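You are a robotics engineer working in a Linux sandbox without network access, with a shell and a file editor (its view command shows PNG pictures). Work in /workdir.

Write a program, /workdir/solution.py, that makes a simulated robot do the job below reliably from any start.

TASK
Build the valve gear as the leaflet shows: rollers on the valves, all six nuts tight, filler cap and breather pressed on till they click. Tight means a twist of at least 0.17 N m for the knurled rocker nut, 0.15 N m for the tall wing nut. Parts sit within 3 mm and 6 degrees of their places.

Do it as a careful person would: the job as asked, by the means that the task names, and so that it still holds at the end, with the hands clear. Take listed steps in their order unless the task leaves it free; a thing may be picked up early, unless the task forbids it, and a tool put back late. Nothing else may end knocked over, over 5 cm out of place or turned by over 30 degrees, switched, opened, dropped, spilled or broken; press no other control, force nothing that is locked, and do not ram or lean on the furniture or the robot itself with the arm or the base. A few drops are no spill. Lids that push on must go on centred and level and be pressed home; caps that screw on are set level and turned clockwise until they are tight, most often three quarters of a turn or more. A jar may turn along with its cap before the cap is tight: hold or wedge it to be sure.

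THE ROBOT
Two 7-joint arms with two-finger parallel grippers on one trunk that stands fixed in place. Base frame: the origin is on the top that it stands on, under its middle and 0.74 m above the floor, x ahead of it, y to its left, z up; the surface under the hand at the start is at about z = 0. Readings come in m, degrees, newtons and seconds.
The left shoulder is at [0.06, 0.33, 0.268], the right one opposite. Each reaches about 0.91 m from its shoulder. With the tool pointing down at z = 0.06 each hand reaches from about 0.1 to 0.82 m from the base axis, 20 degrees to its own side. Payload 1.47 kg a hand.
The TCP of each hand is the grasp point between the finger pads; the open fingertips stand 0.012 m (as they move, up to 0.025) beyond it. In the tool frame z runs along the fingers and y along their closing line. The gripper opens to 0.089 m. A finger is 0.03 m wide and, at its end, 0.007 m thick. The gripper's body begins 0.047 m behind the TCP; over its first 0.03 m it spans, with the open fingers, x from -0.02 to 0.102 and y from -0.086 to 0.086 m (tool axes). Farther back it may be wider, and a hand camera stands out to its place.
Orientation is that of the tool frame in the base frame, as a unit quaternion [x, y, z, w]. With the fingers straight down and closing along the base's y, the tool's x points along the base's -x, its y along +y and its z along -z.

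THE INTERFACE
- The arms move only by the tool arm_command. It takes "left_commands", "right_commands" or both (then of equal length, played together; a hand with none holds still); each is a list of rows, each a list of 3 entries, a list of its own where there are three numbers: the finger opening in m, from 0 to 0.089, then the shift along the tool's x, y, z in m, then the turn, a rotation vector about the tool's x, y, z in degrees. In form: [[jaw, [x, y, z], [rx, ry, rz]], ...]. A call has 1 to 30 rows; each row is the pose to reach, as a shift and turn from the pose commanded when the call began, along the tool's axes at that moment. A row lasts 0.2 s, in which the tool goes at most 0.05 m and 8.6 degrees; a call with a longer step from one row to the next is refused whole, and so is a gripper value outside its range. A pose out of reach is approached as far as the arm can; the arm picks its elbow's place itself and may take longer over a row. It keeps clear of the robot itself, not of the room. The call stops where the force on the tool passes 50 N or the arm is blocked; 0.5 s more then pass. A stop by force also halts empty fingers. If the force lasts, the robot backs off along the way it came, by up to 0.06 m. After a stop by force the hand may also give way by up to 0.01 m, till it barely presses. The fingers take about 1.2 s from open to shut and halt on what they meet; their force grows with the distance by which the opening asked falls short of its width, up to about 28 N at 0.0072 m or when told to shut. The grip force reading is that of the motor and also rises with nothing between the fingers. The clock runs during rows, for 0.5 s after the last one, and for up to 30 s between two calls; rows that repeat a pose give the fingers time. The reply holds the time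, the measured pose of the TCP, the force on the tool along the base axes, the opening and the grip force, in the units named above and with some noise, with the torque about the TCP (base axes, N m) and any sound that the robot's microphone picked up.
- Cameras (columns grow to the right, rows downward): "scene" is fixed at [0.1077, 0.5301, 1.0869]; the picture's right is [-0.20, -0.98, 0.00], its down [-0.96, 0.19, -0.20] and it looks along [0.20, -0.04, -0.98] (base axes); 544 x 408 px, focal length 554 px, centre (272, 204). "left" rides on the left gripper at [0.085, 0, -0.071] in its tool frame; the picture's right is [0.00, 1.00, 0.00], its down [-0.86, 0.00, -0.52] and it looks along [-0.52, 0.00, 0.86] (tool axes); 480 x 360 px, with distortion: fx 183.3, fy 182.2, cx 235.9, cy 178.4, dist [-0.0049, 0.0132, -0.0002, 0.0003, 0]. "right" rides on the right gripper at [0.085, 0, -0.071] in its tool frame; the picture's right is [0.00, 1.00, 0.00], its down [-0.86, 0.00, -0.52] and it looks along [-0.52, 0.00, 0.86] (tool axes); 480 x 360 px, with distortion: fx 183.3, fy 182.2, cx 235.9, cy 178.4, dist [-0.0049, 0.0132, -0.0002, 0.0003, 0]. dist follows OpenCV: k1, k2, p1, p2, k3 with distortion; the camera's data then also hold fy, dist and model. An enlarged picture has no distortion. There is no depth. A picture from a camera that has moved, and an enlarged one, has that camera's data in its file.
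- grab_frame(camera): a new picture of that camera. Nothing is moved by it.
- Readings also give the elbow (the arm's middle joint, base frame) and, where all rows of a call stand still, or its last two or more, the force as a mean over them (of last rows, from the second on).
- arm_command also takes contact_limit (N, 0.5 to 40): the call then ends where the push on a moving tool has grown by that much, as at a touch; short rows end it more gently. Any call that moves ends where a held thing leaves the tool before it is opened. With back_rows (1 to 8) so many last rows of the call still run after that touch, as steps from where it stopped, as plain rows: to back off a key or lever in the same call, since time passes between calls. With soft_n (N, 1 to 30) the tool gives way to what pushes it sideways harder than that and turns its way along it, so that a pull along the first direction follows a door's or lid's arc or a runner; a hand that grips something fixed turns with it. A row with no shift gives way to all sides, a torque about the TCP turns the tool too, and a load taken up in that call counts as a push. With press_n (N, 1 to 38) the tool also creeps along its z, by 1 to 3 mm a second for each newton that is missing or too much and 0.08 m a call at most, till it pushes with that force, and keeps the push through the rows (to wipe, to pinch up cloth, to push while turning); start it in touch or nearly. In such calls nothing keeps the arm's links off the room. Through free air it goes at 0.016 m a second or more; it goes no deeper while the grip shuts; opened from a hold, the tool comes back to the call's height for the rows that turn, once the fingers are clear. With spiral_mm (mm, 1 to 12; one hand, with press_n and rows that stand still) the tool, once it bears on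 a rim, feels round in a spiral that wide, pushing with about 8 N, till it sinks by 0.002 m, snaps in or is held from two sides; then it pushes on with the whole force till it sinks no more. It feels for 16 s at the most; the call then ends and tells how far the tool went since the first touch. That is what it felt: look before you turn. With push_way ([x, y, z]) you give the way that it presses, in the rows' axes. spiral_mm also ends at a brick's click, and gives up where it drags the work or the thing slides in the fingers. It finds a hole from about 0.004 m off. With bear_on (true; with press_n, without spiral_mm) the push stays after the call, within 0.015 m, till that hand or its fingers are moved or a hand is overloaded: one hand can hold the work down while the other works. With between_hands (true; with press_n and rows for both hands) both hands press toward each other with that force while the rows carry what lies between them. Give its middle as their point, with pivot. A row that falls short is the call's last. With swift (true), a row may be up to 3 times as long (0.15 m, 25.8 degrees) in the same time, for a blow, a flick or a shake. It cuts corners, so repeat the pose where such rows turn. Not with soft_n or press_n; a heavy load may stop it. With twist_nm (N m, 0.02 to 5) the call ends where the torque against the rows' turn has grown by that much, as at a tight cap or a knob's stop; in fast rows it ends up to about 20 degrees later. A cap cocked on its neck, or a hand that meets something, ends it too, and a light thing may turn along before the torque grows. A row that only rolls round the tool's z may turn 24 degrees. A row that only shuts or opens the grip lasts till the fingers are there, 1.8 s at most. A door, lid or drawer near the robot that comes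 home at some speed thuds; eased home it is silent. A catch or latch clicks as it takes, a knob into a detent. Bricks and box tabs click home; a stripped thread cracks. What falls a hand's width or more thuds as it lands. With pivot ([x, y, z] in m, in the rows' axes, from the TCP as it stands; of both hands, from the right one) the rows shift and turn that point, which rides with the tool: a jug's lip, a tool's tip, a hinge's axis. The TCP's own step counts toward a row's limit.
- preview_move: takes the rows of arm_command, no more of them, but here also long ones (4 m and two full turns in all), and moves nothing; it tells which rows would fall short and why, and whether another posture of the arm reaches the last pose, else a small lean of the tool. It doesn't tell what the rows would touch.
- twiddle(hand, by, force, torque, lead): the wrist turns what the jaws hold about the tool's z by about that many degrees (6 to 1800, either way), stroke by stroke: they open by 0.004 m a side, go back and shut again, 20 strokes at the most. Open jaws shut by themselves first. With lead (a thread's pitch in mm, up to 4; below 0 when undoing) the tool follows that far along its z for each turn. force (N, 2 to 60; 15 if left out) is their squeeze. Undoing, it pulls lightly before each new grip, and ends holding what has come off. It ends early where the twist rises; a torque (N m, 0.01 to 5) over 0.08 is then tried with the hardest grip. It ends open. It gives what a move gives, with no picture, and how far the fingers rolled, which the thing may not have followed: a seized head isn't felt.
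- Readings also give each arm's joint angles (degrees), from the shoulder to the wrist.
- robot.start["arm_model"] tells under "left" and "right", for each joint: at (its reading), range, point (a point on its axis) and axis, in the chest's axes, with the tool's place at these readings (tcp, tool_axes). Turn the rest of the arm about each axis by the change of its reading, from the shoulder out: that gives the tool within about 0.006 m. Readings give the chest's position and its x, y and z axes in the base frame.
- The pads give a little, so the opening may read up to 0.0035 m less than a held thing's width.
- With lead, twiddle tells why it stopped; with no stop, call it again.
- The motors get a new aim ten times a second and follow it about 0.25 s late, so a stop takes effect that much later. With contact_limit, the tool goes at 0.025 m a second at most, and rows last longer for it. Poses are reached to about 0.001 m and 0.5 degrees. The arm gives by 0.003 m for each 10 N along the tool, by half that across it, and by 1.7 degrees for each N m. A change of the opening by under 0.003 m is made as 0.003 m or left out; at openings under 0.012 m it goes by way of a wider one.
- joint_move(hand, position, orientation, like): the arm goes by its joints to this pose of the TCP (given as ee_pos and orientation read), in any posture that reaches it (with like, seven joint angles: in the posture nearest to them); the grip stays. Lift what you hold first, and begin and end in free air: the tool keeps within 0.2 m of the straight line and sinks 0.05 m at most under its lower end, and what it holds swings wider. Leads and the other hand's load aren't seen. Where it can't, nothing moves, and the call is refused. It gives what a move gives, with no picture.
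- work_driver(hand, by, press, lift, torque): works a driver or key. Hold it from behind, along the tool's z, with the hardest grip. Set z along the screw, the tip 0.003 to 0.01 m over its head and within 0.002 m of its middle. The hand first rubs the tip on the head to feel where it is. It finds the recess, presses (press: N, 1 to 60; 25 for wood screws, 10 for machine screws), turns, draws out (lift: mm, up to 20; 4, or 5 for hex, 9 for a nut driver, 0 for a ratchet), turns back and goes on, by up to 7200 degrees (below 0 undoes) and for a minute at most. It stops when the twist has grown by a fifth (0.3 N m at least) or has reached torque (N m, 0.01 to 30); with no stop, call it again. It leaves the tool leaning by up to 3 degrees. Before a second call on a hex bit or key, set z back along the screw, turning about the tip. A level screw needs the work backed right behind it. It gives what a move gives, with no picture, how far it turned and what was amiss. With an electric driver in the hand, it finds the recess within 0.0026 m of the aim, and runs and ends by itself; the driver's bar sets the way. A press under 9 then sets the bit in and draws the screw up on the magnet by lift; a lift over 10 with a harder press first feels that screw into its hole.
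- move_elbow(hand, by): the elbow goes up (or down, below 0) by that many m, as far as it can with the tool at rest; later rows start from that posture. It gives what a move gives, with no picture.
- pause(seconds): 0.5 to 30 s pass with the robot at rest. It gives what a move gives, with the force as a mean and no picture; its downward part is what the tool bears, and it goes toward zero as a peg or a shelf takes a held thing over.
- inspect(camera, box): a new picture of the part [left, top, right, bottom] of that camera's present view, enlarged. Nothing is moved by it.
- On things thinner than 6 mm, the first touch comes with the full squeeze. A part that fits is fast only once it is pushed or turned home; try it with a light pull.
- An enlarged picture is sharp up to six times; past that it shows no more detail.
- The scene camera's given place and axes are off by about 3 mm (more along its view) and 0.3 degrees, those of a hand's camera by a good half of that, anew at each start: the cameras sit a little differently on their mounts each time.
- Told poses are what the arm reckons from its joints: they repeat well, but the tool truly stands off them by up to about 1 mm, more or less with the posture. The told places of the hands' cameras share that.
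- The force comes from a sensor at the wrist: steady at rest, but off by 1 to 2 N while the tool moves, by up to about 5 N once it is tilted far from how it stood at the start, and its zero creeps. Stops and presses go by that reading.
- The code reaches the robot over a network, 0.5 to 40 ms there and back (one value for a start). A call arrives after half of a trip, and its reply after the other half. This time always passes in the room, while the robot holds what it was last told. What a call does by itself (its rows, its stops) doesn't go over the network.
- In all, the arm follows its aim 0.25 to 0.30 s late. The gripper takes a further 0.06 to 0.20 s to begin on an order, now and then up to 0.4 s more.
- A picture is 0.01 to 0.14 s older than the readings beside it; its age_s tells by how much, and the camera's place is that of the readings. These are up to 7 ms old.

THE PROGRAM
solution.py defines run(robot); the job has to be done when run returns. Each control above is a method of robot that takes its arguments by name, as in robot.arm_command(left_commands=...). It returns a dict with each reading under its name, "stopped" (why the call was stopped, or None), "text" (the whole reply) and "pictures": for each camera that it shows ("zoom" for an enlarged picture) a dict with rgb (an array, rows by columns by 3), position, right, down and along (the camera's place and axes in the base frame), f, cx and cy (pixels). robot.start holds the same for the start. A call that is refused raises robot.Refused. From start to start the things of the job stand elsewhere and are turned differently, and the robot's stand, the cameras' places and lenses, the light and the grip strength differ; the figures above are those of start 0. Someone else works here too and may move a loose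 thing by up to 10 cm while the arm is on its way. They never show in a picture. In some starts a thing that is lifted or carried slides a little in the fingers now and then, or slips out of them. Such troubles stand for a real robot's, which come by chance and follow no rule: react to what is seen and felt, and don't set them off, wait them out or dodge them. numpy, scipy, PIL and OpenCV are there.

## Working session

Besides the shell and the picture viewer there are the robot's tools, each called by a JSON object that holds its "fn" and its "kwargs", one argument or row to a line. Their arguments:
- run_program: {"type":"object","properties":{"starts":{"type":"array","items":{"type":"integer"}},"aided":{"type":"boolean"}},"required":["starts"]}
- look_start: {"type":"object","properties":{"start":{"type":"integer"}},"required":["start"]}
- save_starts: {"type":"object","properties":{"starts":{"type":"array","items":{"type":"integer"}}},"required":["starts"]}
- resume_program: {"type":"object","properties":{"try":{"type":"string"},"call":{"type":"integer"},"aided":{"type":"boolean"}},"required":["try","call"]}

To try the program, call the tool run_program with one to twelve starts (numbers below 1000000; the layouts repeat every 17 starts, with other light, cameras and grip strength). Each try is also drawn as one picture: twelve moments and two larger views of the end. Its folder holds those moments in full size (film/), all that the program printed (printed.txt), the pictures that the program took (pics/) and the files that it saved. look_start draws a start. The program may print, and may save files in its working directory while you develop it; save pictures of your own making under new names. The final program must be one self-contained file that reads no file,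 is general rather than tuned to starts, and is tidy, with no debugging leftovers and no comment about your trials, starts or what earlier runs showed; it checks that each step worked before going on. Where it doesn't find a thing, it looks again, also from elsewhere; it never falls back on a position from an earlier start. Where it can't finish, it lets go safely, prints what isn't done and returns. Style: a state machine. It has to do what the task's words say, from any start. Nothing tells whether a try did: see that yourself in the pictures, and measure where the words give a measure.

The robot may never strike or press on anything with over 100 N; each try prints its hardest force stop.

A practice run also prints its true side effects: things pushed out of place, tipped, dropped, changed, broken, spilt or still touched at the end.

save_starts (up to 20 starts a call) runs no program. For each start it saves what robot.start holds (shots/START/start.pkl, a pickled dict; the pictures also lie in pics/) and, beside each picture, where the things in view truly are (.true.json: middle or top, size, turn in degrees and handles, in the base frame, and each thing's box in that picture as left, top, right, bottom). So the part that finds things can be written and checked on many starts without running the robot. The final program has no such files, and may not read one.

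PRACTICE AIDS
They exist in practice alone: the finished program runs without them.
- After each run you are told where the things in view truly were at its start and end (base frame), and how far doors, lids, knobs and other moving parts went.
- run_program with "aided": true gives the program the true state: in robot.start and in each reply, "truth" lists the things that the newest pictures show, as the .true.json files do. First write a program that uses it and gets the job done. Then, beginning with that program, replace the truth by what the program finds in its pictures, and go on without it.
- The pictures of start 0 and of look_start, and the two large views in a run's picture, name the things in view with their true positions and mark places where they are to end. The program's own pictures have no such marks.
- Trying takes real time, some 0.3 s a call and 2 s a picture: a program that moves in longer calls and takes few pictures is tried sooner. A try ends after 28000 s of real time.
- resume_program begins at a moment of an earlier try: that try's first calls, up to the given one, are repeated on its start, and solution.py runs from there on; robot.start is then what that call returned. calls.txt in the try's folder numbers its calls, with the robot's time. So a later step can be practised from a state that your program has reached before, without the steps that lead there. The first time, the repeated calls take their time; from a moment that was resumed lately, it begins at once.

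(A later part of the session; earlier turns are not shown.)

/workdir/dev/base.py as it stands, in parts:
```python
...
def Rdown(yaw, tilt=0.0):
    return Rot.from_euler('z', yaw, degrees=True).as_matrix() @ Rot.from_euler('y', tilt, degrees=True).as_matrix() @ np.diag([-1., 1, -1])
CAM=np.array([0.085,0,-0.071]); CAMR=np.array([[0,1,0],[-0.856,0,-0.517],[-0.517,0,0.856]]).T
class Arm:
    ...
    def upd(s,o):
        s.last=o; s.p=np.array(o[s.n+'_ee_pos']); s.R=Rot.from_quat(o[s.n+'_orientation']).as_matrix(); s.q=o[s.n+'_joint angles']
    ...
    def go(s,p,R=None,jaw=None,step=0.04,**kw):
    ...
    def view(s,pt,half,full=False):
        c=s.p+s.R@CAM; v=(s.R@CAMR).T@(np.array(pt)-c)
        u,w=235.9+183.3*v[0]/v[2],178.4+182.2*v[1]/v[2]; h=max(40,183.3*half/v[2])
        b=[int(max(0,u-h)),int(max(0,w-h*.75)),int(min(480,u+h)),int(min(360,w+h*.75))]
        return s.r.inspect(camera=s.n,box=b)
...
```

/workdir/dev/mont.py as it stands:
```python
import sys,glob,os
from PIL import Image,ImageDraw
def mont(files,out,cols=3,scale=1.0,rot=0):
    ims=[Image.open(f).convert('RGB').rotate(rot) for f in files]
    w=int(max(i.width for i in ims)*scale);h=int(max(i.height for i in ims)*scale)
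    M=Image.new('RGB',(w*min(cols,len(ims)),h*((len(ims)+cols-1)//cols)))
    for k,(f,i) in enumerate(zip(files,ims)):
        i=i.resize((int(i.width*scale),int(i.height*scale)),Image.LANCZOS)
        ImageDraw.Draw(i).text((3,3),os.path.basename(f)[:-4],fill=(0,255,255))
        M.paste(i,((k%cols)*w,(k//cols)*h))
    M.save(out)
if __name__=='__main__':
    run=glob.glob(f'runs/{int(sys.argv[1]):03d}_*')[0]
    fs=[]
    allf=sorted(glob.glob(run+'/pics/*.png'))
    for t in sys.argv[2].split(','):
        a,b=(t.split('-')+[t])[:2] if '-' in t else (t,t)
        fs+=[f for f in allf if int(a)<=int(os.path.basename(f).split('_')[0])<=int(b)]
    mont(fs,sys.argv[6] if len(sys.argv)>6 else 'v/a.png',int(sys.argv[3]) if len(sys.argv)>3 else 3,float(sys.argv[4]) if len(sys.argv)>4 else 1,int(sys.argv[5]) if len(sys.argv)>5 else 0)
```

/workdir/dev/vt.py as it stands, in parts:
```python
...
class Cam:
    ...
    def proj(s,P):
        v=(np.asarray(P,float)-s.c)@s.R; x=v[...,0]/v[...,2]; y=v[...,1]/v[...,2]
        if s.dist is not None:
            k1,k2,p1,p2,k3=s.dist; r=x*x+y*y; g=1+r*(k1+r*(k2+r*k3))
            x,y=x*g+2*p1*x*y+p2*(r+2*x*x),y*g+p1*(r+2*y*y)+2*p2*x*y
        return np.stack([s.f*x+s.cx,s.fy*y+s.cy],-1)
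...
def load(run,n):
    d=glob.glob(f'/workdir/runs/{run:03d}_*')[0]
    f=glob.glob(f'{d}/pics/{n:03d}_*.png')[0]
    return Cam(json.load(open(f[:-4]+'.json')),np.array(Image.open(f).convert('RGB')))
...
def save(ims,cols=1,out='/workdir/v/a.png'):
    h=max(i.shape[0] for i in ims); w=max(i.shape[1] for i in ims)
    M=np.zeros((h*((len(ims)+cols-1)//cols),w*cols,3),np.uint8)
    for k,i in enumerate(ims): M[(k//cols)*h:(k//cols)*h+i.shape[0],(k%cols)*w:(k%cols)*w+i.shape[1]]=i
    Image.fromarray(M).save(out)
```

```bash
cd /workdir; cat > dev/kin.py <<'EOF'
import numpy as np, pickle
from scipy.spatial.transform import Rotation as Rot
def rodr(a,t):
    K=np.array([[0,-a[2],a[1]],[a[2],0,-a[0]],[-a[1],a[0],0]]); return np.eye(3)+np.sin(t)*K+(1-np.cos(t))*K@K
class Kin:
    def __init__(s,start,side):
        m=start['arm_model'][side]; s.at=np.array(m['at']); s.rng=np.array(m['range']); o=np.array(start['chest position'])
        s.pt=np.array(m['point'])+o; s.ax=np.array(m['axis']); s.ax/=np.linalg.norm(s.ax,axis=1)[:,None]; s.tcp=np.array(m['tcp'])+o; s.R=np.array(m['tool_axes']).T
    def fk(s,q):
        R=np.eye(3);t=np.zeros(3);P=[];A=[]
        for i in range(7):
            P.append(R@s.pt[i]+t);A.append(R@s.ax[i])
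            r=rodr(s.ax[i],np.radians(q[i]-s.at[i])); t=t+R@(s.pt[i]-r@s.pt[i]); R=R@r
        return R@s.tcp+t,R@s.R,np.array(P),np.array(A)
    def ik(s,p,Rt,q0,it=60):
        q=np.array(q0,float)
        for _ in range(it):
            x,R,P,A=s.fk(q); e=np.r_[p-x,0.3*Rot.from_matrix(Rt@R.T).as_rotvec()]
            if np.linalg.norm(e)<1e-4: return q
            J=np.vstack([np.cross(A,x-P).T,0.3*A.T]); d=J.T@np.linalg.solve(J@J.T+1e-4*np.eye(6),e)
            d*=min(1,0.4/np.abs(d).max()); q=np.clip(q+np.degrees(d),s.rng[:,0],s.rng[:,1])
        return None
if __name__=='__main__':
    np.set_printoptions(precision=3,suppress=True,linewidth=150)
    st=pickle.load(open('/workdir/shots/12/start.pkl','rb'))
    for side in ('left','right'):
        k=Kin(st,side); print([x for x in k.fk(np.zeros(7))])
    k=Kin(st,'left')
    rs=np.random.RandomState(0)
    for r,z in ((0.17,0.11),(0.17,0.01),(0.17,0.2),(0.15,0.1),(0.11,0.01),(0.22,0.1)):
        sol=[]
        for i in range(150):
            q=k.ik(np.array([0.06+r,0.33,z]),np.diag([1.,-1,-1]),rs.uniform(k.rng[:,0],k.rng[:,1]))
            if q is not None:
                P=k.fk(q)[2]; u=P[6]-P[5]; sol.append((np.degrees(np.arctan2(u[1],u[0])),q,P[3]))
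        sol=[x for x in sol if x[2][2]>0.3 and x[0]>=0]; sol.sort(key=lambda x:x[0]); print(r,z,len(sol))
        for x in sol[::max(1,len(sol)//7)]: print('  ',round(x[0]),x[1].round(0),x[2])
EOF
python3 dev/kin.py
```

```text
[array([-0.041,  0.33 ,  1.151]), array([[-1., -0.,  0.],
       [ 0., -1., -0.],
       [ 0., -0.,  1.]]), array([[ 0.06 ,  0.33 ,  0.268],
       [ 0.06 ,  0.33 ,  0.268],
       [ 0.06 ,  0.33 ,  0.561],
       [ 0.113,  0.33 ,  0.561],
       [ 0.035,  0.33 ,  0.904],
       [ 0.035,  0.33 ,  0.904],
       [-0.041,  0.33 ,  1.001]]), array([[ 0.,  0., -1.],
       [-0.,  1.,  0.],
       [-0.,  0., -1.],
       [ 0.,  1.,  0.],
       [-0.,  0., -1.],
       [ 0.,  1., -0.],
       [-0.,  0., -1.]])]
[array([-0.041, -0.33 ,  1.15 ]), array([[-1., -0., -0.],
       [ 0., -1.,  0.],
       [-0.,  0.,  1.]]), array([[ 0.06 , -0.33 ,  0.268],
       [ 0.06 , -0.33 ,  0.268],
       [ 0.06 , -0.33 ,  0.561],
       [ 0.113, -0.33 ,  0.561],
       [ 0.035, -0.33 ,  0.904],
       [ 0.035, -0.33 ,  0.904],
       [-0.041, -0.33 ,  1.001]]), array([[ 0.,  0.,  1.],
       [ 0.,  1.,  0.],
       [-0., -0.,  1.],
       [ 0.,  1.,  0.],
       [-0.,  0.,  1.],
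       [ 0.,  1.,  0.],
       [-0.,  0.,  1.]])]
0.17 0.11 11
   23 [ 158.   72. -149.  180.   31.   72.  -23.] [-0.175  0.204  0.401]
   24 [-23. -73.  32. 180.  32.  72. -24.] [-0.174  0.198  0.398]
   27 [-27. -75.  36. 180.  36.  75. -27.] [-0.168  0.181  0.387]
   31 [-32. -78.  41. 179.  41.  78. -31.] [-0.159  0.155  0.368]
   36 [-37. -82.  46. 179.  46.  83. -36.] [-0.146  0.13   0.345]
   41 [ 137.   88. -128.  178.   52.   90.  -41.] [-0.125  0.101  0.309]
   87 [104. -84. -63. 168. 118. -90. -87.] [0.174 0.6   0.323]
   98 [ 95. -67. -61. 165. 124. -75. -98.] [0.13  0.584 0.406]
   107 [  88.  -55.  -58.  164.  129.  -65. -107.] [0.099 0.557 0.457]
   118 [-100.   44.  125.  162.  137.  -56. -118.] [0.07  0.518 0.499]
   125 [  74.  -39.  -52.  161.  142.  -52. -125.] [0.057 0.493 0.517]
0.17 0.01 6
   84 [-76.  69.  91. 172.  94. -69. -84.] [0.177 0.582 0.375]
   87 [104. -52. -86. 172. 100. -53. -87.] [0.165 0.541 0.451]
   98 [102. -31. -82. 169. 114. -34. -98.] [0.141 0.46  0.524]
   98 [102. -31. -82. 169. 114. -34. -98.] [0.14  0.46  0.524]
   114 [ -79.   19.   96.  166.  129.  -25. -114.] [0.129 0.409 0.547]
   149 [ -69.    7.   78.  161.  157.  -19. -149.] [0.126 0.357 0.557]
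0.17 0.2 17
   3 [ -4. -70.   3. 168.   3.  82.  -3.] [-0.196  0.309  0.419]
   5 [ 174.   70. -175.  168.    5.   82.   -5.] [-0.195  0.297  0.418]
   13 [ 165.   71. -168.  168.   11.   83.  -13.] [-0.188  0.252  0.413]
   28 [ 147.   76. -156.  166.   24.   89.  -28.] [-0.156  0.162  0.384]
   91 [106. -79. -46. 157. 135. -95. -91.] [0.172 0.59  0.362]
   91 [106. -79. -46. 157. 135. -95. -91.] [0.172 0.59  0.362]
   104 [ -86.   66.  134.  155.  139.  -85. -104.] [0.114 0.58  0.421]
   145 [-128.   37.  148.  149.  159.  -64. -145.] [-0.003  0.458  0.529]
   160 [-148.   31.  159.  148.  168.  -61. -160.] [-0.021  0.402  0.545]
0.15 0.1 6
   86 [101. -82. -62. 172. 119. -86. -86.] [0.16  0.602 0.335]
   88 [ 99. -78. -61. 171. 120. -82. -88.] [0.15  0.6   0.354]
   90 [ 98. -76. -61. 171. 121. -80. -90.] [0.145 0.599 0.365]
   94 [-85.  70. 121. 170. 123. -75. -94.] [0.127 0.591 0.395]
   96 [-87.  67. 121. 170. 125. -72. -96.] [0.119 0.586 0.408]
   96 [ 93. -67. -59. 170. 125. -72. -96.] [0.119 0.586 0.409]
0.11 0.01 1
   108 [-103.   20.  128.  177.  133.  -22. -108.] [0.084 0.409 0.554]
0.22 0.1 18
   7 [ -8. -44.  11. 175.  10.  49.  -7.] [-0.103  0.297  0.515]
   16 [ 161.   46. -156.  174.   22.   51.  -16.] [-0.101  0.252  0.506]
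   21 [-25. -48.  31. 174.  29.  53. -21.] [-0.099  0.227  0.498]
   29 [-35. -53.  43. 173.  40.  59. -29.] [-0.093  0.179  0.474]
   32 [ 142.   56. -133.  172.   44.   61.  -32.] [-0.091  0.162  0.462]
   38 [-45. -63.  54. 171.  51.  68. -38.] [-0.082  0.125  0.431]
   41 [ 130.   68. -122.  171.   55.   73.  -41.] [-0.075  0.103  0.406]
   44 [ 128.   72. -120.  170.   58.   77.  -44.] [-0.068  0.088  0.385]
   112 [  95.  -49.  -71.  155.  126.  -61. -112.] [0.129 0.533 0.475]
```

```bash
cd /workdir; cat > solution.py <<'EOF'
import sys; sys.path.insert(0,'/workdir/dev')
from base import *
def run(robot):
    L=Arm(robot,'left'); Rr=Arm(robot,'right')
    o=Rr.go([0.25,-0.4,0.35])
    def jm(p,yaw,like):
        try:
            o=robot.joint_move(hand='left',position=p,orientation=Rot.from_matrix(Rdown(yaw)).as_quat().tolist(),like=like); L.upd(o); print('JM',o['t'],L.p,L.q,o['stopped'],o['text'][-400:])
        except robot.Refused as e: print('REF',e)
    def pv(p,yaw):
        d=L.R.T@(np.array(p)-L.p); rv=Rot.from_matrix(L.R.T@Rdown(yaw)).as_rotvec(degrees=True)
        o=robot.preview_move(left_commands=[[0.04,d.tolist(),rv.tolist()]]); print('PV',p,yaw,{k:v for k,v in o.items() if k!='text'},o['text'])
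    pv([0.23,0.35,0.12],0); pv([0.23,0.35,0.12],180);pv([0.23,0.35,0.12],90); pv([0.16,0.35,0.02],90)
    jm([0.30,0.35,0.28],90,[0,-20,0,130,170,-70,90])
    robot.grab_frame(camera='scene')
    for p,yaw in (([0.23,0.35,0.25],90),([0.23,0.35,0.15],90),([0.23,0.29,0.15],90),([0.23,0.41,0.15],90),([0.23,0.35,0.15],150),([0.23,0.35,0.15],180),([0.23,0.35,0.15],90),([0.23,0.35,0.15],0),([0.23,0.35,0.15],-90),([0.4,0.5,0.15],-90),([0.4,0.65,0.15],-90),([0.1,0.6,0.15],-90),([0.1,0.48,0.1],-90),([0.1,0.6,0.2],-90),([0.3,0.4,0.2],-90),([0.28,0.05,0.2],-90)):
        o=L.go(p,Rdown(yaw),jaw=0.03); print(p,yaw,o['t'],L.q,o['left_elbow'],o.get("left joints allow a turn about the tool's z of"))
        if p==[0.23,0.35,0.15]: robot.grab_frame(camera='scene')
EOF
```

```text
(no output)
```

{"fn": "run_program", "kwargs": {
  "starts": [11]
}}

```text
start 11: the program ran to its end; ended at 42 s after 29 calls; force stops 0; side effects: none; picture: runs/005_start11/film.png
truly, at the start (base frame, m): pushrod middle [0.276, 0.18, 0.039], turned -90.0 degrees; rocker arm middle [0.389, 0.664, 0.01], turned 106.0 degrees; pushrod middle [0.276, 0.14, 0.039], turned -90.0 degrees; rocker arm middle [0.162, 0.42, 0.01], turned 78.0 degrees; pushrod middle [0.276, 0.1, 0.039], turned -90.0 degrees; rocker arm middle [0.105, 0.525, 0.01], turned 71.0 degrees; pushrod middle [0.276, 0.06, 0.039], turned -90.0 degrees; rocker arm middle [0.3, 0.472, 0.01], turned 72.0 degrees; pushrod guide middle [0.398, 0.36, 0.005], turned 134.0 degrees; pushrod guide middle [0.316, 0.292, 0.005], turned -118.0 degrees; cork gasket middle [0.4, 0.527, 0.014], turned -90.0 degrees; clear rocker cover middle [0.4, 0.167, 0.043], turned -90.0 degrees; knurled rocker nut middle [0.501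, 0.586, 0.008], turned 155.0 degrees; knurled rocker nut middle [0.323, 0.525, 0.009], turned 123.0 degrees; knurled rocker nut middle [0.134, 0.646, 0.008], turned -132.0 degrees; knurled rocker nut middle [0.082, 0.459, 0.008], turned -81.0 degrees
truly, at the end (base frame, m): pushrod middle [0.276, 0.18, 0.039], turned -90.0 degrees; rocker arm middle [0.389, 0.664, 0.01], turned 106.0 degrees; pushrod middle [0.276, 0.14, 0.039], turned -90.0 degrees; rocker arm middle [0.162, 0.42, 0.01], turned 78.0 degrees; pushrod middle [0.276, 0.1, 0.039], turned -90.0 degrees; rocker arm middle [0.105, 0.525, 0.01], turned 71.0 degrees; pushrod middle [0.276, 0.06, 0.039], turned -90.0 degrees; rocker arm middle [0.3, 0.472, 0.01], turned 72.0 degrees; pushrod guide middle [0.398, 0.36, 0.005], turned 134.0 degrees; pushrod guide middle [0.316, 0.292, 0.005], turned -118.0 degrees; cork gasket middle [0.4, 0.527, 0.014], turned -90.0 degrees; clear rocker cover middle [0.4, 0.167, 0.043], turned -90.0 degrees; knurled rocker nut middle [0.501, 0.586, 0.008], turned 155.0 degrees; knurled rocker nut middle [0.323, 0.525, 0.009], turned 123.0 degrees; knurled rocker nut middle [0.134, 0.646, 0.008], turned -132.0 degrees; knurled rocker nut middle [0.082, 0.459, 0.008], turned -81.0 degrees
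)", 'pictures': {}} left hand would fall short: row 1 (row 1: the arm would meet the robot's body; short by 0.192 m and 44.0 degrees; no clear posture reaches the last pose from here)
JM 7.8 [0.3004 0.3497 0.2797] [16.0, -17.1, -15.8, 125.2, 175.1, -71.5, 92.5] None _pos: [0.2495, -0.3995, 0.3496]
right_orientation: [0.0, 1.0, 0.0, 0.0]
right_wrist_force: [-0.1, 0.0, 0.3]
right_torque: [-0.01, 0.0, 0.0]
right_width: 0.0888
right_grip_force: 0.1
right_joint angles: [39.4, -66.6, -25.6, 135.6, -24.5, 107.2, -159.1]
right_elbow: [-0.1188, -0.506, 0.4279]
chest position: [0.0001, -0.0, 0.2681]
chest axes: [[1.0, -0.0001, 0.0], [0.0001, 1.0, 0.0], [0.0, 0.0, 1.0]]
[0.23, 0.35, 0.25] 90 9.0 [13.9, -31.4, -12.6, 141.4, 173.0, -69.3, 95.6] [-0.043, 0.367, 0.5451] [340.0, -80.0]
[0.23, 0.35, 0.15] 90 10.4 [13.5, -24.0, -14.8, 153.1, 172.3, -50.4, 94.9] [-0.0081, 0.36, 0.5561] [60.0, -80.0]
[0.23, 0.29, 0.15] 90 11.6 [26.0, -22.0, -9.8, 152.1, 175.5, -50.0, 109.4] [0.0089, 0.365, 0.559] [90.0, -60.0]
[0.23, 0.41, 0.15] 90 13.1 [17.2, -24.2, -32.0, 150.8, 163.9, -51.1, 88.0] [-0.008, 0.3801, 0.554] [330.0, -100.0]
[0.23, 0.35, 0.15] 150 15.5 [6.0, -22.8, -8.8, 152.8, 175.2, -49.9, 151.1] [-0.0049, 0.3451, 0.5581] [120.0, -20.0]
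[0.23, 0.35, 0.15] 180 16.9 [5.5, -23.3, -9.9, 153.0, 175.2, -49.9, 175.4] [-0.007, 0.346, 0.558] [150.0, 0.0]
[0.23, 0.35, 0.15] 90 19.9 [31.1, -26.6, -27.3, 153.4, 165.2, -51.7, 105.8] [-0.004, 0.3971, 0.5511] [60.0, -80.0]
[0.23, 0.35, 0.15] 0 23.8 [84.2, -62.6, -52.6, 160.1, 133.3, -75.4, 68.0] [0.076, 0.578, 0.4309] [260.0, -170.0]
[0.23, 0.35, 0.15] -90 26.9 [86.3, -65.2, -53.0, 160.8, 131.9, -77.6, -19.5] [0.085, 0.5851, 0.4201] [170.0, -80.0]
[0.4, 0.5, 0.15] -90 28.9 [95.0, -58.8, -86.7, 116.2, 119.8, -79.4, -60.6] [0.1341, 0.5731, 0.423] [120.0, -280.0]
[0.4, 0.65, 0.15] -90 30.5 [93.6, -61.7, -97.1, 91.1, 118.3, -83.0, -88.6] [0.1279, 0.5869, 0.4012] [90.0, -300.0]
[0.1, 0.6, 0.15] -90 32.9 [23.1, -58.5, -71.1, 141.0, 123.9, -76.5, -104.5] [-0.142, 0.4701, 0.4359] [80.0, -340.0]
[0.1, 0.48, 0.1] -90 34.5 [13.4, -58.6, -57.5, 167.9, 127.5, -65.7, -88.0] [-0.159, 0.428, 0.4449] [100.0, -140.0]
[0.1, 0.6, 0.2] -90 36.0 [21.6, -55.5, -65.6, 135.2, 130.8, -80.9, -108.9] [-0.136, 0.459, 0.4521] [70.0, -340.0]
[0.3, 0.4, 0.2] -90 38.5 [52.2, -22.9, -53.4, 135.0, 158.8, -61.0, -78.3] [0.0409, 0.4229, 0.5499] [140.0, -270.0]
[0.28, 0.05, 0.2] -90 41.6 [171.0, -22.8, -103.8, 112.6, 155.2, -64.1, -12.3] [0.1908, 0.2989, 0.533] [200.0, -190.0]
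```

```bash
cd /workdir; head -5 runs/005_start11/printed.txt; python3 dev/mont.py 5 1-99 3 1
```

```text
PV [0.23, 0.35, 0.12] 0 {'stopped': None, 'left hand would fall short': "row 1 (row 1: the arm would meet the robot's body; short by 0.007 m and 0.0 degrees; another posture of the arm reaches the last pose)", 'pictures': {}} left hand would fall short: row 1 (row 1: the arm would meet the robot's body; short by 0.007 m and 0.0 degrees; another posture of the arm reaches the last pose)
PV [0.23, 0.35, 0.12] 180 {'stopped': None, 'left hand would fall short': 'row 1 (row 1: joint 2, 7 at its end (1 is at the shoulder); short by 0.13 m and 82.0 degrees; another posture of the arm reaches the last pose)', 'pictures': {}} left hand would fall short: row 1 (row 1: joint 2, 7 at its end (1 is at the shoulder); short by 0.13 m and 82.0 degrees; another posture of the arm reaches the last pose)
PV [0.23, 0.35, 0.12] 90 {'stopped': None, 'left hand would fall short': 'row 1 (row 1: joint 2, 7 at its end (1 is at the shoulder); short by 0.046 m and 14.0 degrees; another posture of the arm reaches the last pose)', 'pictures': {}} left hand would fall short: row 1 (row 1: joint 2, 7 at its end (1 is at the shoulder); short by 0.046 m and 14.0 degrees; another posture of the arm reaches the last pose)
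PV [0.16, 0.35, 0.02] 90 {'stopped': None, 'left hand would fall short': "row 1 (row 1: the arm would meet the robot's body; short by 0.192 m and 44.0 degrees; no clear posture reaches the last pose from here)", 'pictures': {}} left hand would fall short: row 1 (row 1: the arm would meet the robot's body; short by 0.192 m and 44.0 degrees; no clear posture reaches the last pose from here)
JM 7.8 [0.3004 0.3497 0.2797] [16.0, -17.1, -15.8, 125.2, 175.1, -71.5, 92.5] None _pos: [0.2495, -0.3995, 0.3496]
```

View /workdir/v/a.png

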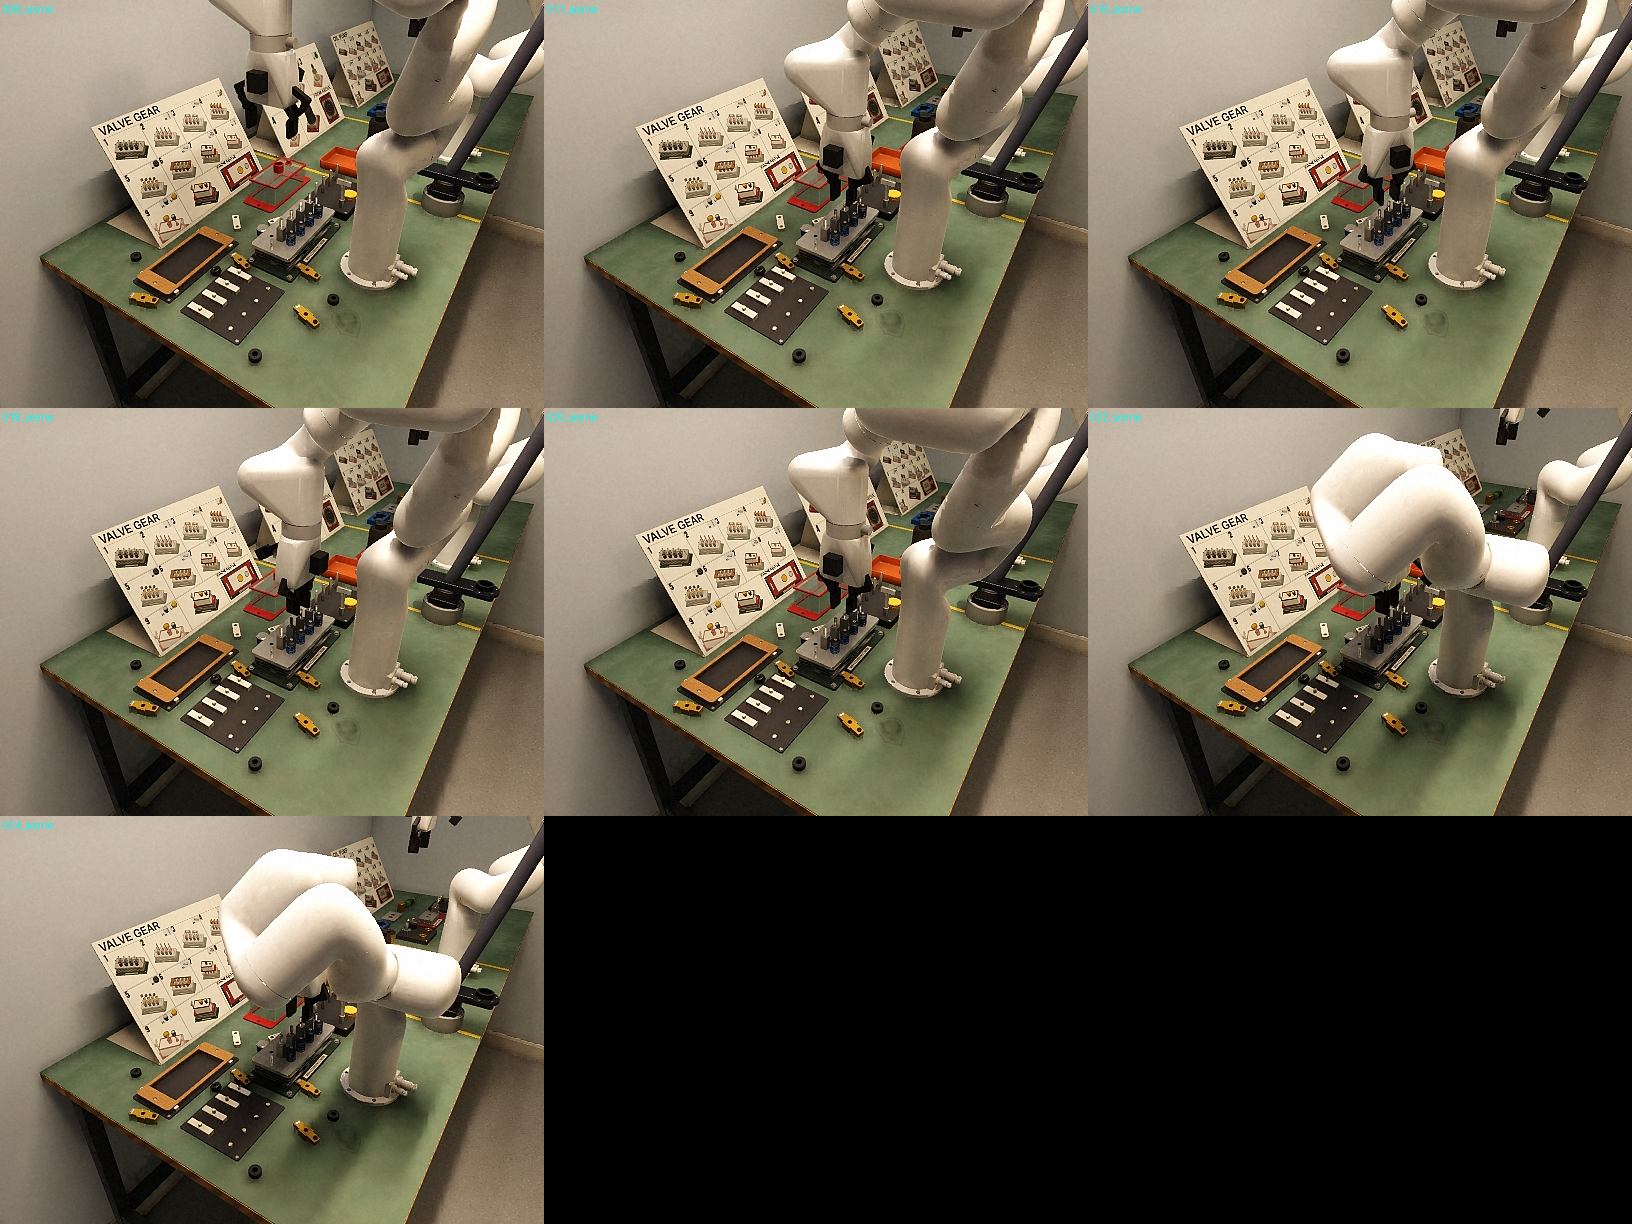

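```bash
cd /workdir; cat > solution.py <<'EOF'
import sys; sys.path.insert(0,'/workdir/dev')
from base import *
def run(robot):
    L=Arm(robot,'left'); Rr=Arm(robot,'right')
    o=Rr.go([0.25,-0.45,0.35])
    def jm(p,yaw):
        az=np.degrees(np.arctan2(p[1]-0.33,p[0]-0.06))
        j7=(yaw-az)%360-180
        o=robot.joint_move(hand='left',position=list(p),orientation=Rot.from_matrix(Rdown(yaw)).as_quat().tolist(),like=[-az,0,0,120,0,70,j7]); L.upd(o)
    def survey(name,pt,half,views):
        for yaw,dist,ang in views:
            R=Rdown(yaw); d=R@np.array([-np.sin(np.radians(ang)),0,np.cos(np.radians(ang))]); p=np.array(pt)-d*dist-R@CAM
            L.go([*L.p[:2],0.24]); jm([p[0],p[1],0.24],yaw); L.go(p,R)
            n=len(os.listdir('pics'))
            L.view(pt,half); print(name,yaw,ang,L.p,L.q,sorted(os.listdir('pics'))[-1])
    survey('rocker',[0.395,0.076,0.01],0.04,[(174,0.19,5),(84,0.13,35),(174,0.14,45),(-96,0.17,45)])
    survey('guide',[0.41,0.132,0.005],0.04,[(131,0.13,5),(131,0.14,45)])
    survey('breather',[0.10,-0.025,0.015],0.06,[(90,0.15,5),(90,0.15,45),(0,0.15,45)])
    survey('nut',[0.157,0.132,0.01],0.03,[(-60,0.12,5),(0,0.13,45)])
    survey('cover',[0.432,-0.112,0.05],0.14,[(77,0.22,5),(10,0.25,45),(120,0.25,40),(167,0.22,5)])
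    survey('gasket',[0.45,0.278,0.014],0.13,[(90,0.2,5),(-90,0.2,5),(-90,0.25,45),(170,0.2,5)])
    survey('tray',[0.29,0.30,0.01],0.1,[(170,0.23,20),(90,0.25,45)])
EOF
```

```text
(no output)
```

{"fn": "run_program", "kwargs": {
  "starts": [12]
}}

```text
start 12: the program ran to its end; ended at 118 s after 85 calls; force stops 0; side effects: none; picture: runs/006_start12/film.png
truly, at the start (base frame, m): pushrod middle [0.326, -0.069, 0.039], turned -90.0 degrees; rocker arm middle [0.137, 0.404, 0.01], turned 125.0 degrees; pushrod middle [0.326, -0.109, 0.039], turned -90.0 degrees; rocker arm middle [0.102, 0.215, 0.01], turned 28.0 degrees; pushrod middle [0.326, -0.149, 0.039], turned -90.0 degrees; rocker arm middle [0.395, 0.076, 0.01], turned 84.0 degrees; pushrod middle [0.326, -0.189, 0.039], turned -90.0 degrees; rocker arm middle [0.167, 0.03, 0.01], turned -170.0 degrees; pushrod guide middle [0.41, 0.132, 0.005], turned -139.0 degrees; pushrod guide middle [0.35, 0.219, 0.005], turned 178.0 degrees; cork gasket middle [0.45, 0.278, 0.014], turned -90.0 degrees; clear rocker cover middle [0.432, -0.112, 0.043], turned -103.0 degrees; knurled rocker nut middle [0.233, 0.25, 0.012], turned -146.0 degrees; knurled rocker nut middle [0.392, 0.436, 0.008], turned -180.0 degrees; knurled rocker nut middle [0.276, 0.321, 0.012], turned -43.0 degrees; knurled rocker nut middle [0.157, 0.132, 0.008], turned -108.0 degrees
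truly, at the end (base frame, m): pushrod middle [0.326, -0.069, 0.039], turned -90.0 degrees; rocker arm middle [0.137, 0.404, 0.01], turned 125.0 degrees; pushrod middle [0.326, -0.109, 0.039], turned -90.0 degrees; rocker arm middle [0.102, 0.215, 0.01], turned 28.0 degrees; pushrod middle [0.326, -0.149, 0.039], turned -90.0 degrees; rocker arm middle [0.477, 0.056, 0.01], turned 87.0 degrees; pushrod middle [0.326, -0.189, 0.039], turned -90.0 degrees; rocker arm middle [0.167, 0.03, 0.01], turned -170.0 degrees; pushrod guide middle [0.41, 0.132, 0.005], turned -139.0 degrees; pushrod guide middle [0.35, 0.219, 0.005], turned 178.0 degrees; cork gasket middle [0.45, 0.278, 0.014], turned -90.0 degrees; clear rocker cover middle [0.432, -0.112, 0.043], turned -103.0 degrees; knurled rocker nut middle [0.233, 0.25, 0.012], turned -146.0 degrees; knurled rocker nut middle [0.392, 0.436, 0.008], turned -180.0 degrees; knurled rocker nut middle [0.276, 0.321, 0.012], turned -43.0 degrees; knurled rocker nut middle [0.157, 0.132, 0.008], turned -108.0 degrees
4084 0.0741 0.0373] [34.7, 13.1, 1.6, 136.7, -0.8, 30.2, 30.8] 016_zoom.png
rocker -96 45 [0.3976 0.1114 0.0588] [27.8, 5.3, 5.0, 142.6, -0.8, 32.2, 117.4] 021_zoom.png
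guide 131 5 [0.3602 0.188  0.0631] [24.8, -7.1, 0.5, 156.5, 0.2, 30.8, -23.8] 026_zoom.png
guide 131 45 [0.4194 0.1206 0.0329] [30.0, 11.5, 0.2, 140.2, 0.0, 28.4, -18.7] 031_zoom.png
breather 90 5 [0.1007 0.0479 0.0933] [78.6, -22.9, 3.5, 164.0, 2.3, 39.1, -9.8] 036_zoom.png
breather 90 45 [ 0.1    -0.0469  0.0504] [79.1, 3.0, 4.7, 147.7, -0.4, 29.3, -5.7] 041_zoom.png
STOP [ 0.07893398 -0.025       0.05006602] t: 55.8
left_ee_pos: [0.079, -0.0243, 0.1818]
left_orientation: [0.001, 1.0, -0.001, -0.001]
left_wrist_force: [-0.1, 0.0, -0.2]
left_torque: [0.01, -0.01, 0.0]
left_width: 0.0889
left_grip_force: 0.0
left_joint angles: [84.8, -19.1, 2.0, 144.2, 0.9, 54.8, -94.0]
left_elbow: [0.054, 0.3761, 0.562]
left hand out of reach, approached as far as the arm can: row 2 (row 2: the arm would meet the robot's body; short by 0.018 m and 0.0 degrees)
right_ee_pos: [0.2497, -0.4499, 0.35]
right_orientation: [0.001, 1.0, 0.001, 0.001]
right_wrist_force: [0.1, 0.4, -0.1]
right_torque: [-0.07, 0.02, 0.0]
right_width: 0.0889
right_grip_force: 0.0
right_joint angles: [44.6, -71.7, -31.4, 132.1, -32.4, 112.9, -
breather 0 45 [ 0.079  -0.0243  0.1818] [84.8, -19.1, 2.0, 144.2, 0.9, 54.8, -94.0] 046_zoom.png
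nut -60 5 [0.1945 0.0679 0.0612] [96.4, -17.0, -37.3, 163.3, -20.8, 32.1, -161.5] 050_zoom.png
nut 0 45 [0.1492 0.132  0.0306] [66.4, -23.8, -1.1, 179.4, -0.4, 24.7, -114.2] 055_zoom.png
cover 77 5 [ 0.4468 -0.0483  0.1983] [45.8, 14.8, -1.7, 103.3, 0.6, 61.7, -59.1] 060_zoom.png
cover 10 45 [ 0.3417 -0.1277  0.1548] [53.8, 17.0, 5.1, 107.8, -2.1, 55.3, -110.2] 065_zoom.png
cover 120 40 [ 0.4696 -0.1784  0.1705] [50.6, 39.6, 0.8, 70.2, -0.6, 69.9, -8.8] 070_zoom.png
cover 167 5 [ 0.3683 -0.0977  0.1981] [57.3, 12.5, -3.5, 106.4, 1.1, 61.3, 40.4] 075_zoom.png
gasket 90 5 [0.45   0.346  0.1426] [-1.1, -8.1, -1.3, 140.9, -0.1, 47.3, -92.3] 080_zoom.png
gasket -90 5 [0.4499 0.2104 0.1419] [14.9, -4.7, 2.2, 137.4, 0.2, 47.4, 107.0] 085_zoom.png
gasket -90 45 [0.4495 0.3697 0.1196] [-6.0, -5.1, 0.2, 142.2, -0.1, 43.0, 84.4] 090_zoom.png
gasket 170 5 [0.3829 0.2891 0.1425] [7.5, -21.2, -0.3, 153.1, -0.2, 48.1, -2.6] 094_zoom.png
tray 170 20 [0.2836 0.3004 0.1553] [7.4, -49.0, 0.2, 167.8, 0.1, 61.5, -2.5] 099_zoom.png
tray 90 45 [0.2891 0.2089 0.1159] [28.0, -33.8, 0.0, 166.9, -0.3, 46.9, -61.7] 104_zoom.png
```

```bash
cd /workdir; python3 dev/mont.py 6 1-55 4 0.85; python3 dev/mont.py 6 56-110 4 0.85 0 v/b.png
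```

```text
(no output)
```

View /workdir/v/a.png

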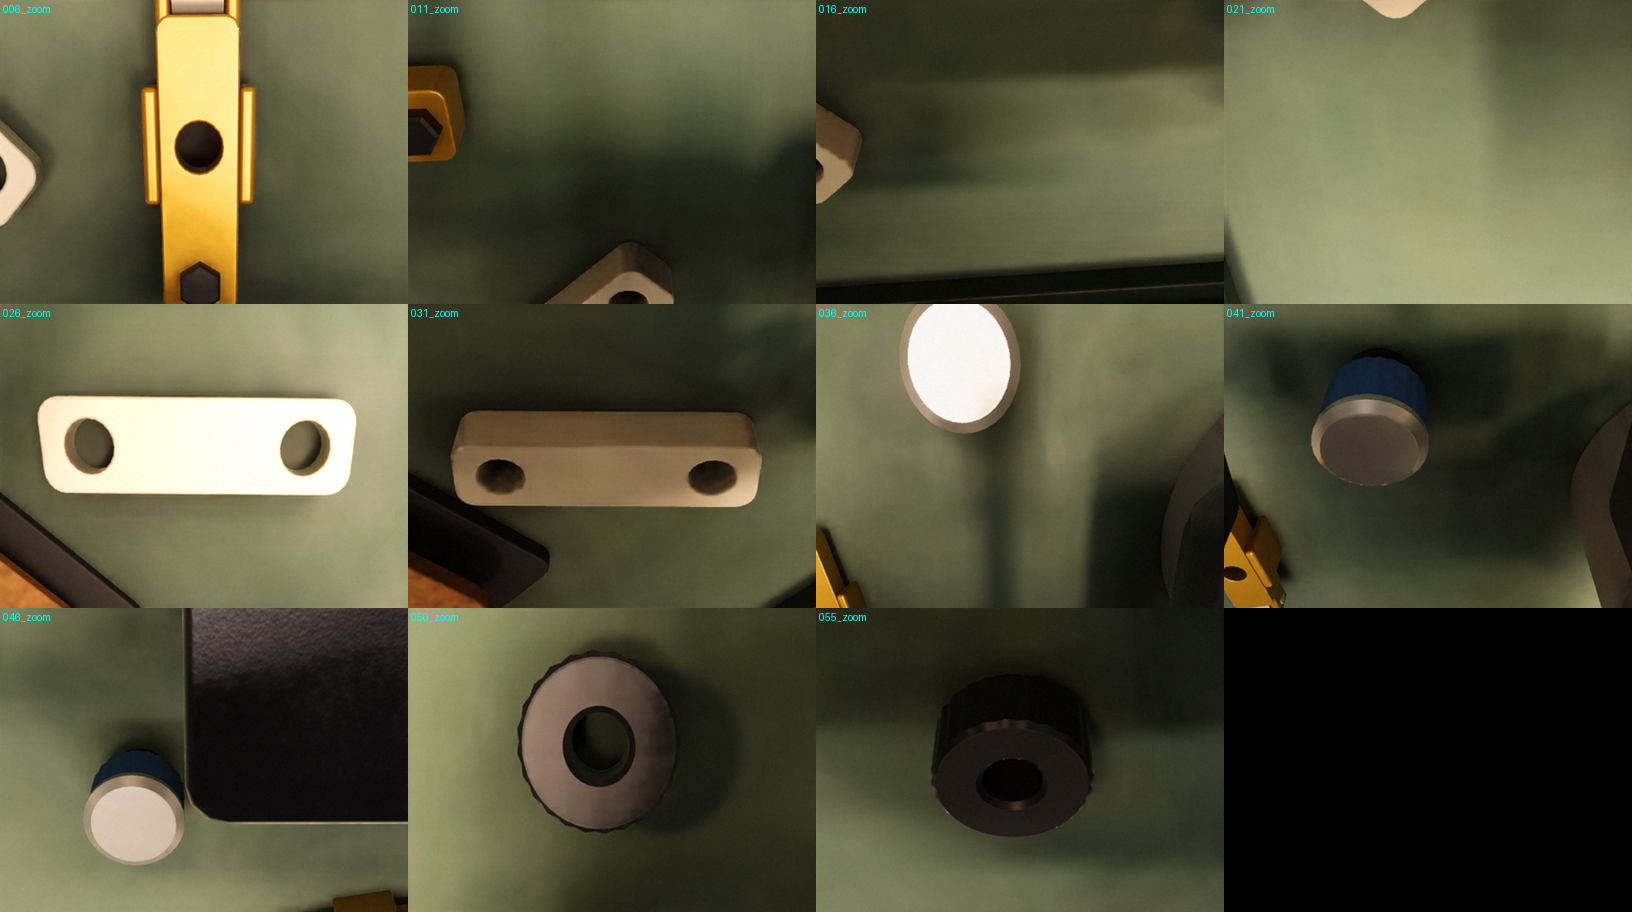

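View /workdir/v/b.png

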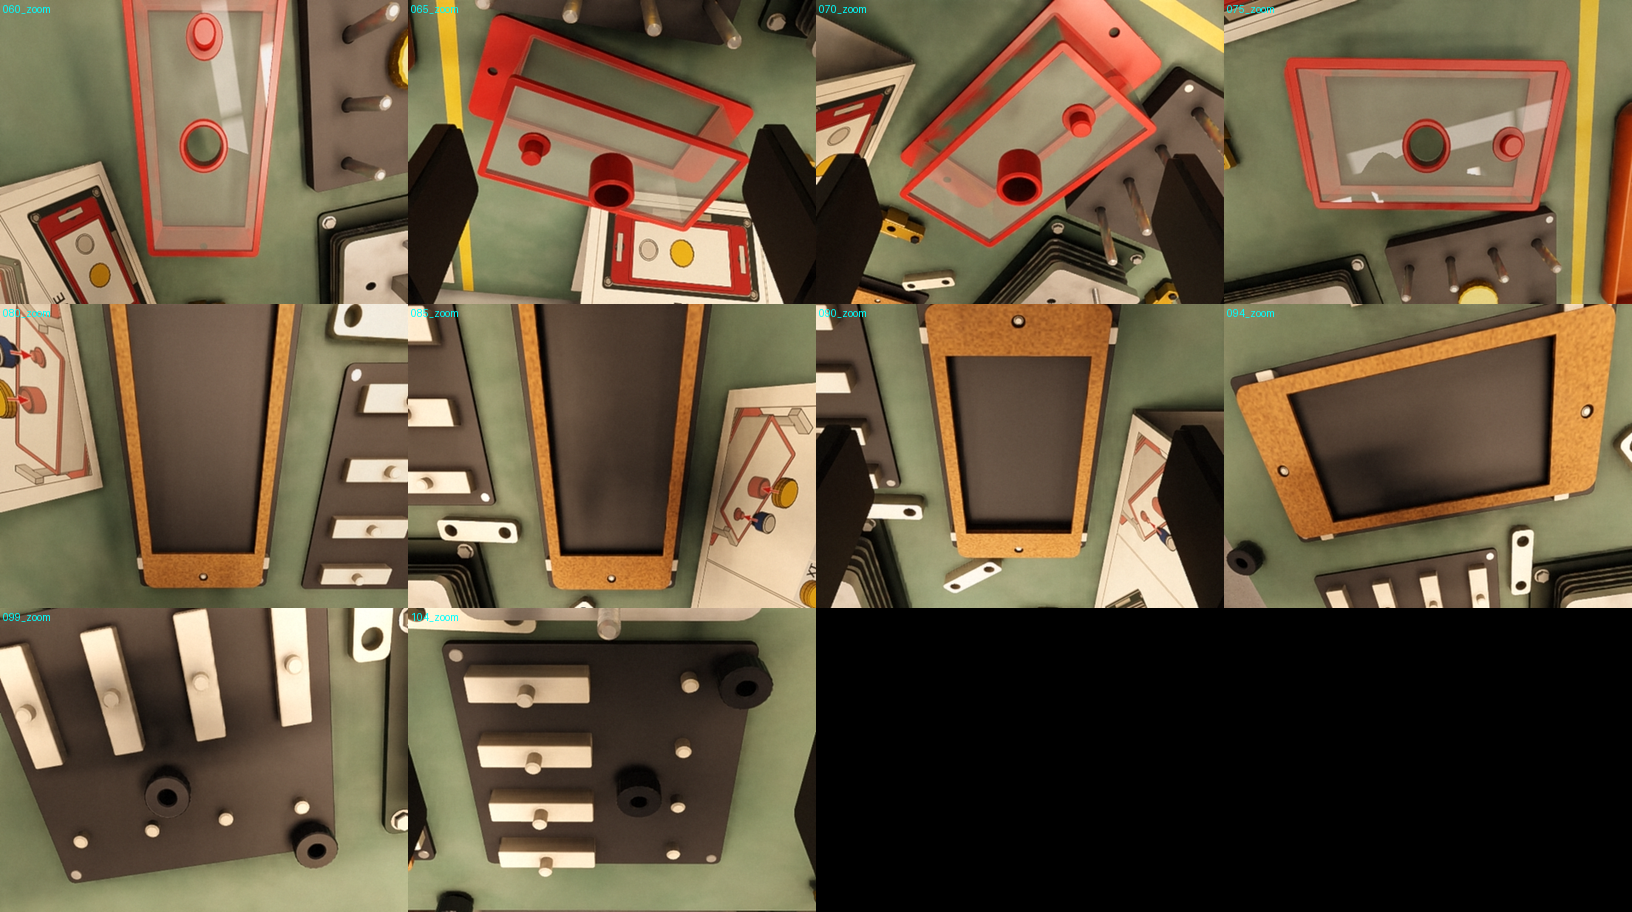

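```bash
cd /workdir/dev; cat > calib0.py <<'EOF'
from vt import *
from scipy.optimize import least_squares
from scipy.spatial.transform import Rotation as Rot
from scipy.ndimage import map_coordinates, gaussian_filter
import copy
np.set_printoptions(precision=4,suppress=True,linewidth=160)
def corr(c,k):
    d=copy.copy(c); d.c=c.c+c.R@k[:3]; d.R=c.R@Rot.from_rotvec(k[3:6]).as_matrix(); return d
def blob(c,P,r):
    # dark hole's rim points
    a=np.linspace(0,2*np.pi,40,endpoint=False); g=gaussian_filter(c.rgb.mean(2),1.0)
    uv=c.proj(P); 
    if not(15<uv[0]<465 and 15<uv[1]<343): return None
    rad=np.linalg.norm(c.proj(P+[r,0,0])-uv); w=int(2.6*rad)+6
    x0,y0=max(0,int(uv[0])-w),max(0,int(uv[1])-w); p=g[y0:int(uv[1])+w,x0:int(uv[0])+w]
    th=(np.median(p)+p.min())/2
    cs,_=cv2.findContours((p<th).astype(np.uint8),cv2.RETR_EXTERNAL,cv2.CHAIN_APPROX_NONE)
    best=None
    for k in cs:
        if len(k)<20: continue
        e=cv2.fitEllipse(k); A=cv2.contourArea(k)
        if abs(A/(np.pi*e[1][0]*e[1][1]/4)-1)<0.04 and 0.4<A/(np.pi*rad**2)<1.6: best=np.array(e[0])+[x0,y0]
    return best
if __name__=='__main__':
    ns=(11,12,13,16,17,18,22,23,24,27,28,29,33,34,35,38,39,40)
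    C={n:load(4,n) for n in ns}; obs=[]
    for n in ns:
        for i in range(4):
            b=blob(C[n],np.array([0.316,0.031+0.04*i,0.049]),0.004)
            if b is not None: obs.append((n,i,b))
    print(len(obs),[(n,i) for n,i,b in obs])
    def res(x):
        return np.concatenate([(corr(C[n],x[:6]).proj(np.array([x[6],x[7]+0.04*i,x[8]]))-b)/C[n].f*170 for n,i,b in obs]+[x[:3]/0.002*.05,x[3:6]/0.003*.05])
    r=least_squares(res,np.r_[np.zeros(6),0.316,0.031,0.049],loss='soft_l1',f_scale=0.2,x_scale=0.001)
    print(r.x); e=res(r.x)[:-6].reshape(-1,2)
    for n in ns: print(n,[e[k].round(2) for k,o in enumerate(obs) if o[0]==n])
    np.save('k12.npy',r.x[:6])
EOF
python3 calib0.py
```

```text
Traceback (most recent call last):
  File "/workdir/dev/calib0.py", line 29, in <module>
    b=blob(C[n],np.array([0.316,0.031+0.04*i,0.049]),0.004)
  File "/workdir/dev/calib0.py", line 22, in blob
    if abs(A/(np.pi*e[1][0]*e[1][1]/4)-1)<0.04 and 0.4<A/(np.pi*rad**2)<1.6: best=np.array(e[0])+[x0,y0]
           ~^^~~~~~~~~~~~~~~~~~~~~~~~~
ZeroDivisionError: float division by zero
```

```bash
cd /workdir/dev; sed -i 's/if abs(A\/(np.pi\*e\[1\]\[0\]\*e\[1\]\[1\]\/4)-1)<0.04/if abs(A\/(1e-9+np.pi*e[1][0]*e[1][1]\/4)-1)<0.04/' calib0.py; python3 calib0.py
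```

```text
31 [(11, 0), (11, 1), (11, 2), (11, 3), (12, 3), (13, 0), (22, 1), (22, 2), (22, 3), (23, 3), (24, 1), (24, 2), (27, 0), (27, 1), (27, 2), (27, 3), (28, 2), (28, 3), (29, 0), (29, 1), (33, 1), (33, 2), (33, 3), (35, 1), (38, 0), (38, 1), (38, 2), (38, 3), (39, 3), (40, 0), (40, 1)]
[ 0.0009  0.0069 -0.0072 -0.0016  0.0025 -0.0005  0.3159  0.0324  0.0618]
11 [array([ 0.09, -0.01]), array([0.17, 0.02]), array([0.29, 0.06]), array([0.15, 0.09])]
12 [array([ 0.07, -0.07])]
13 [array([-0.12, -0.23])]
16 []
17 []
18 []
22 [array([0.06, 0.02]), array([-0.18,  0.11]), array([-0.17,  0.17])]
23 [array([-0.18, -0.04])]
24 [array([ 0.03, -0.13]), array([-0.1 , -0.01])]
27 [array([-0. , -0.1]), array([-0.01, -0.02]), array([-0.09,  0.05]), array([-0.1 ,  0.15])]
28 [array([-0.13, -0.24]), array([-0.15, -0.22])]
29 [array([-0.04, -0.28]), array([-0.1 , -0.22])]
33 [array([-0.07,  0.25]), array([0.07, 0.11]), array([-0.17,  0.07])]
34 []
35 [array([-0.17, -0.02])]
38 [array([ 0.25, -0.01]), array([0.23, 0.06]), array([0.15, 0.04]), array([0.11, 0.15])]
39 [array([-0.  ,  0.01])]
40 [array([ 0.16, -0.07]), array([ 0.14, -0.03])]
```

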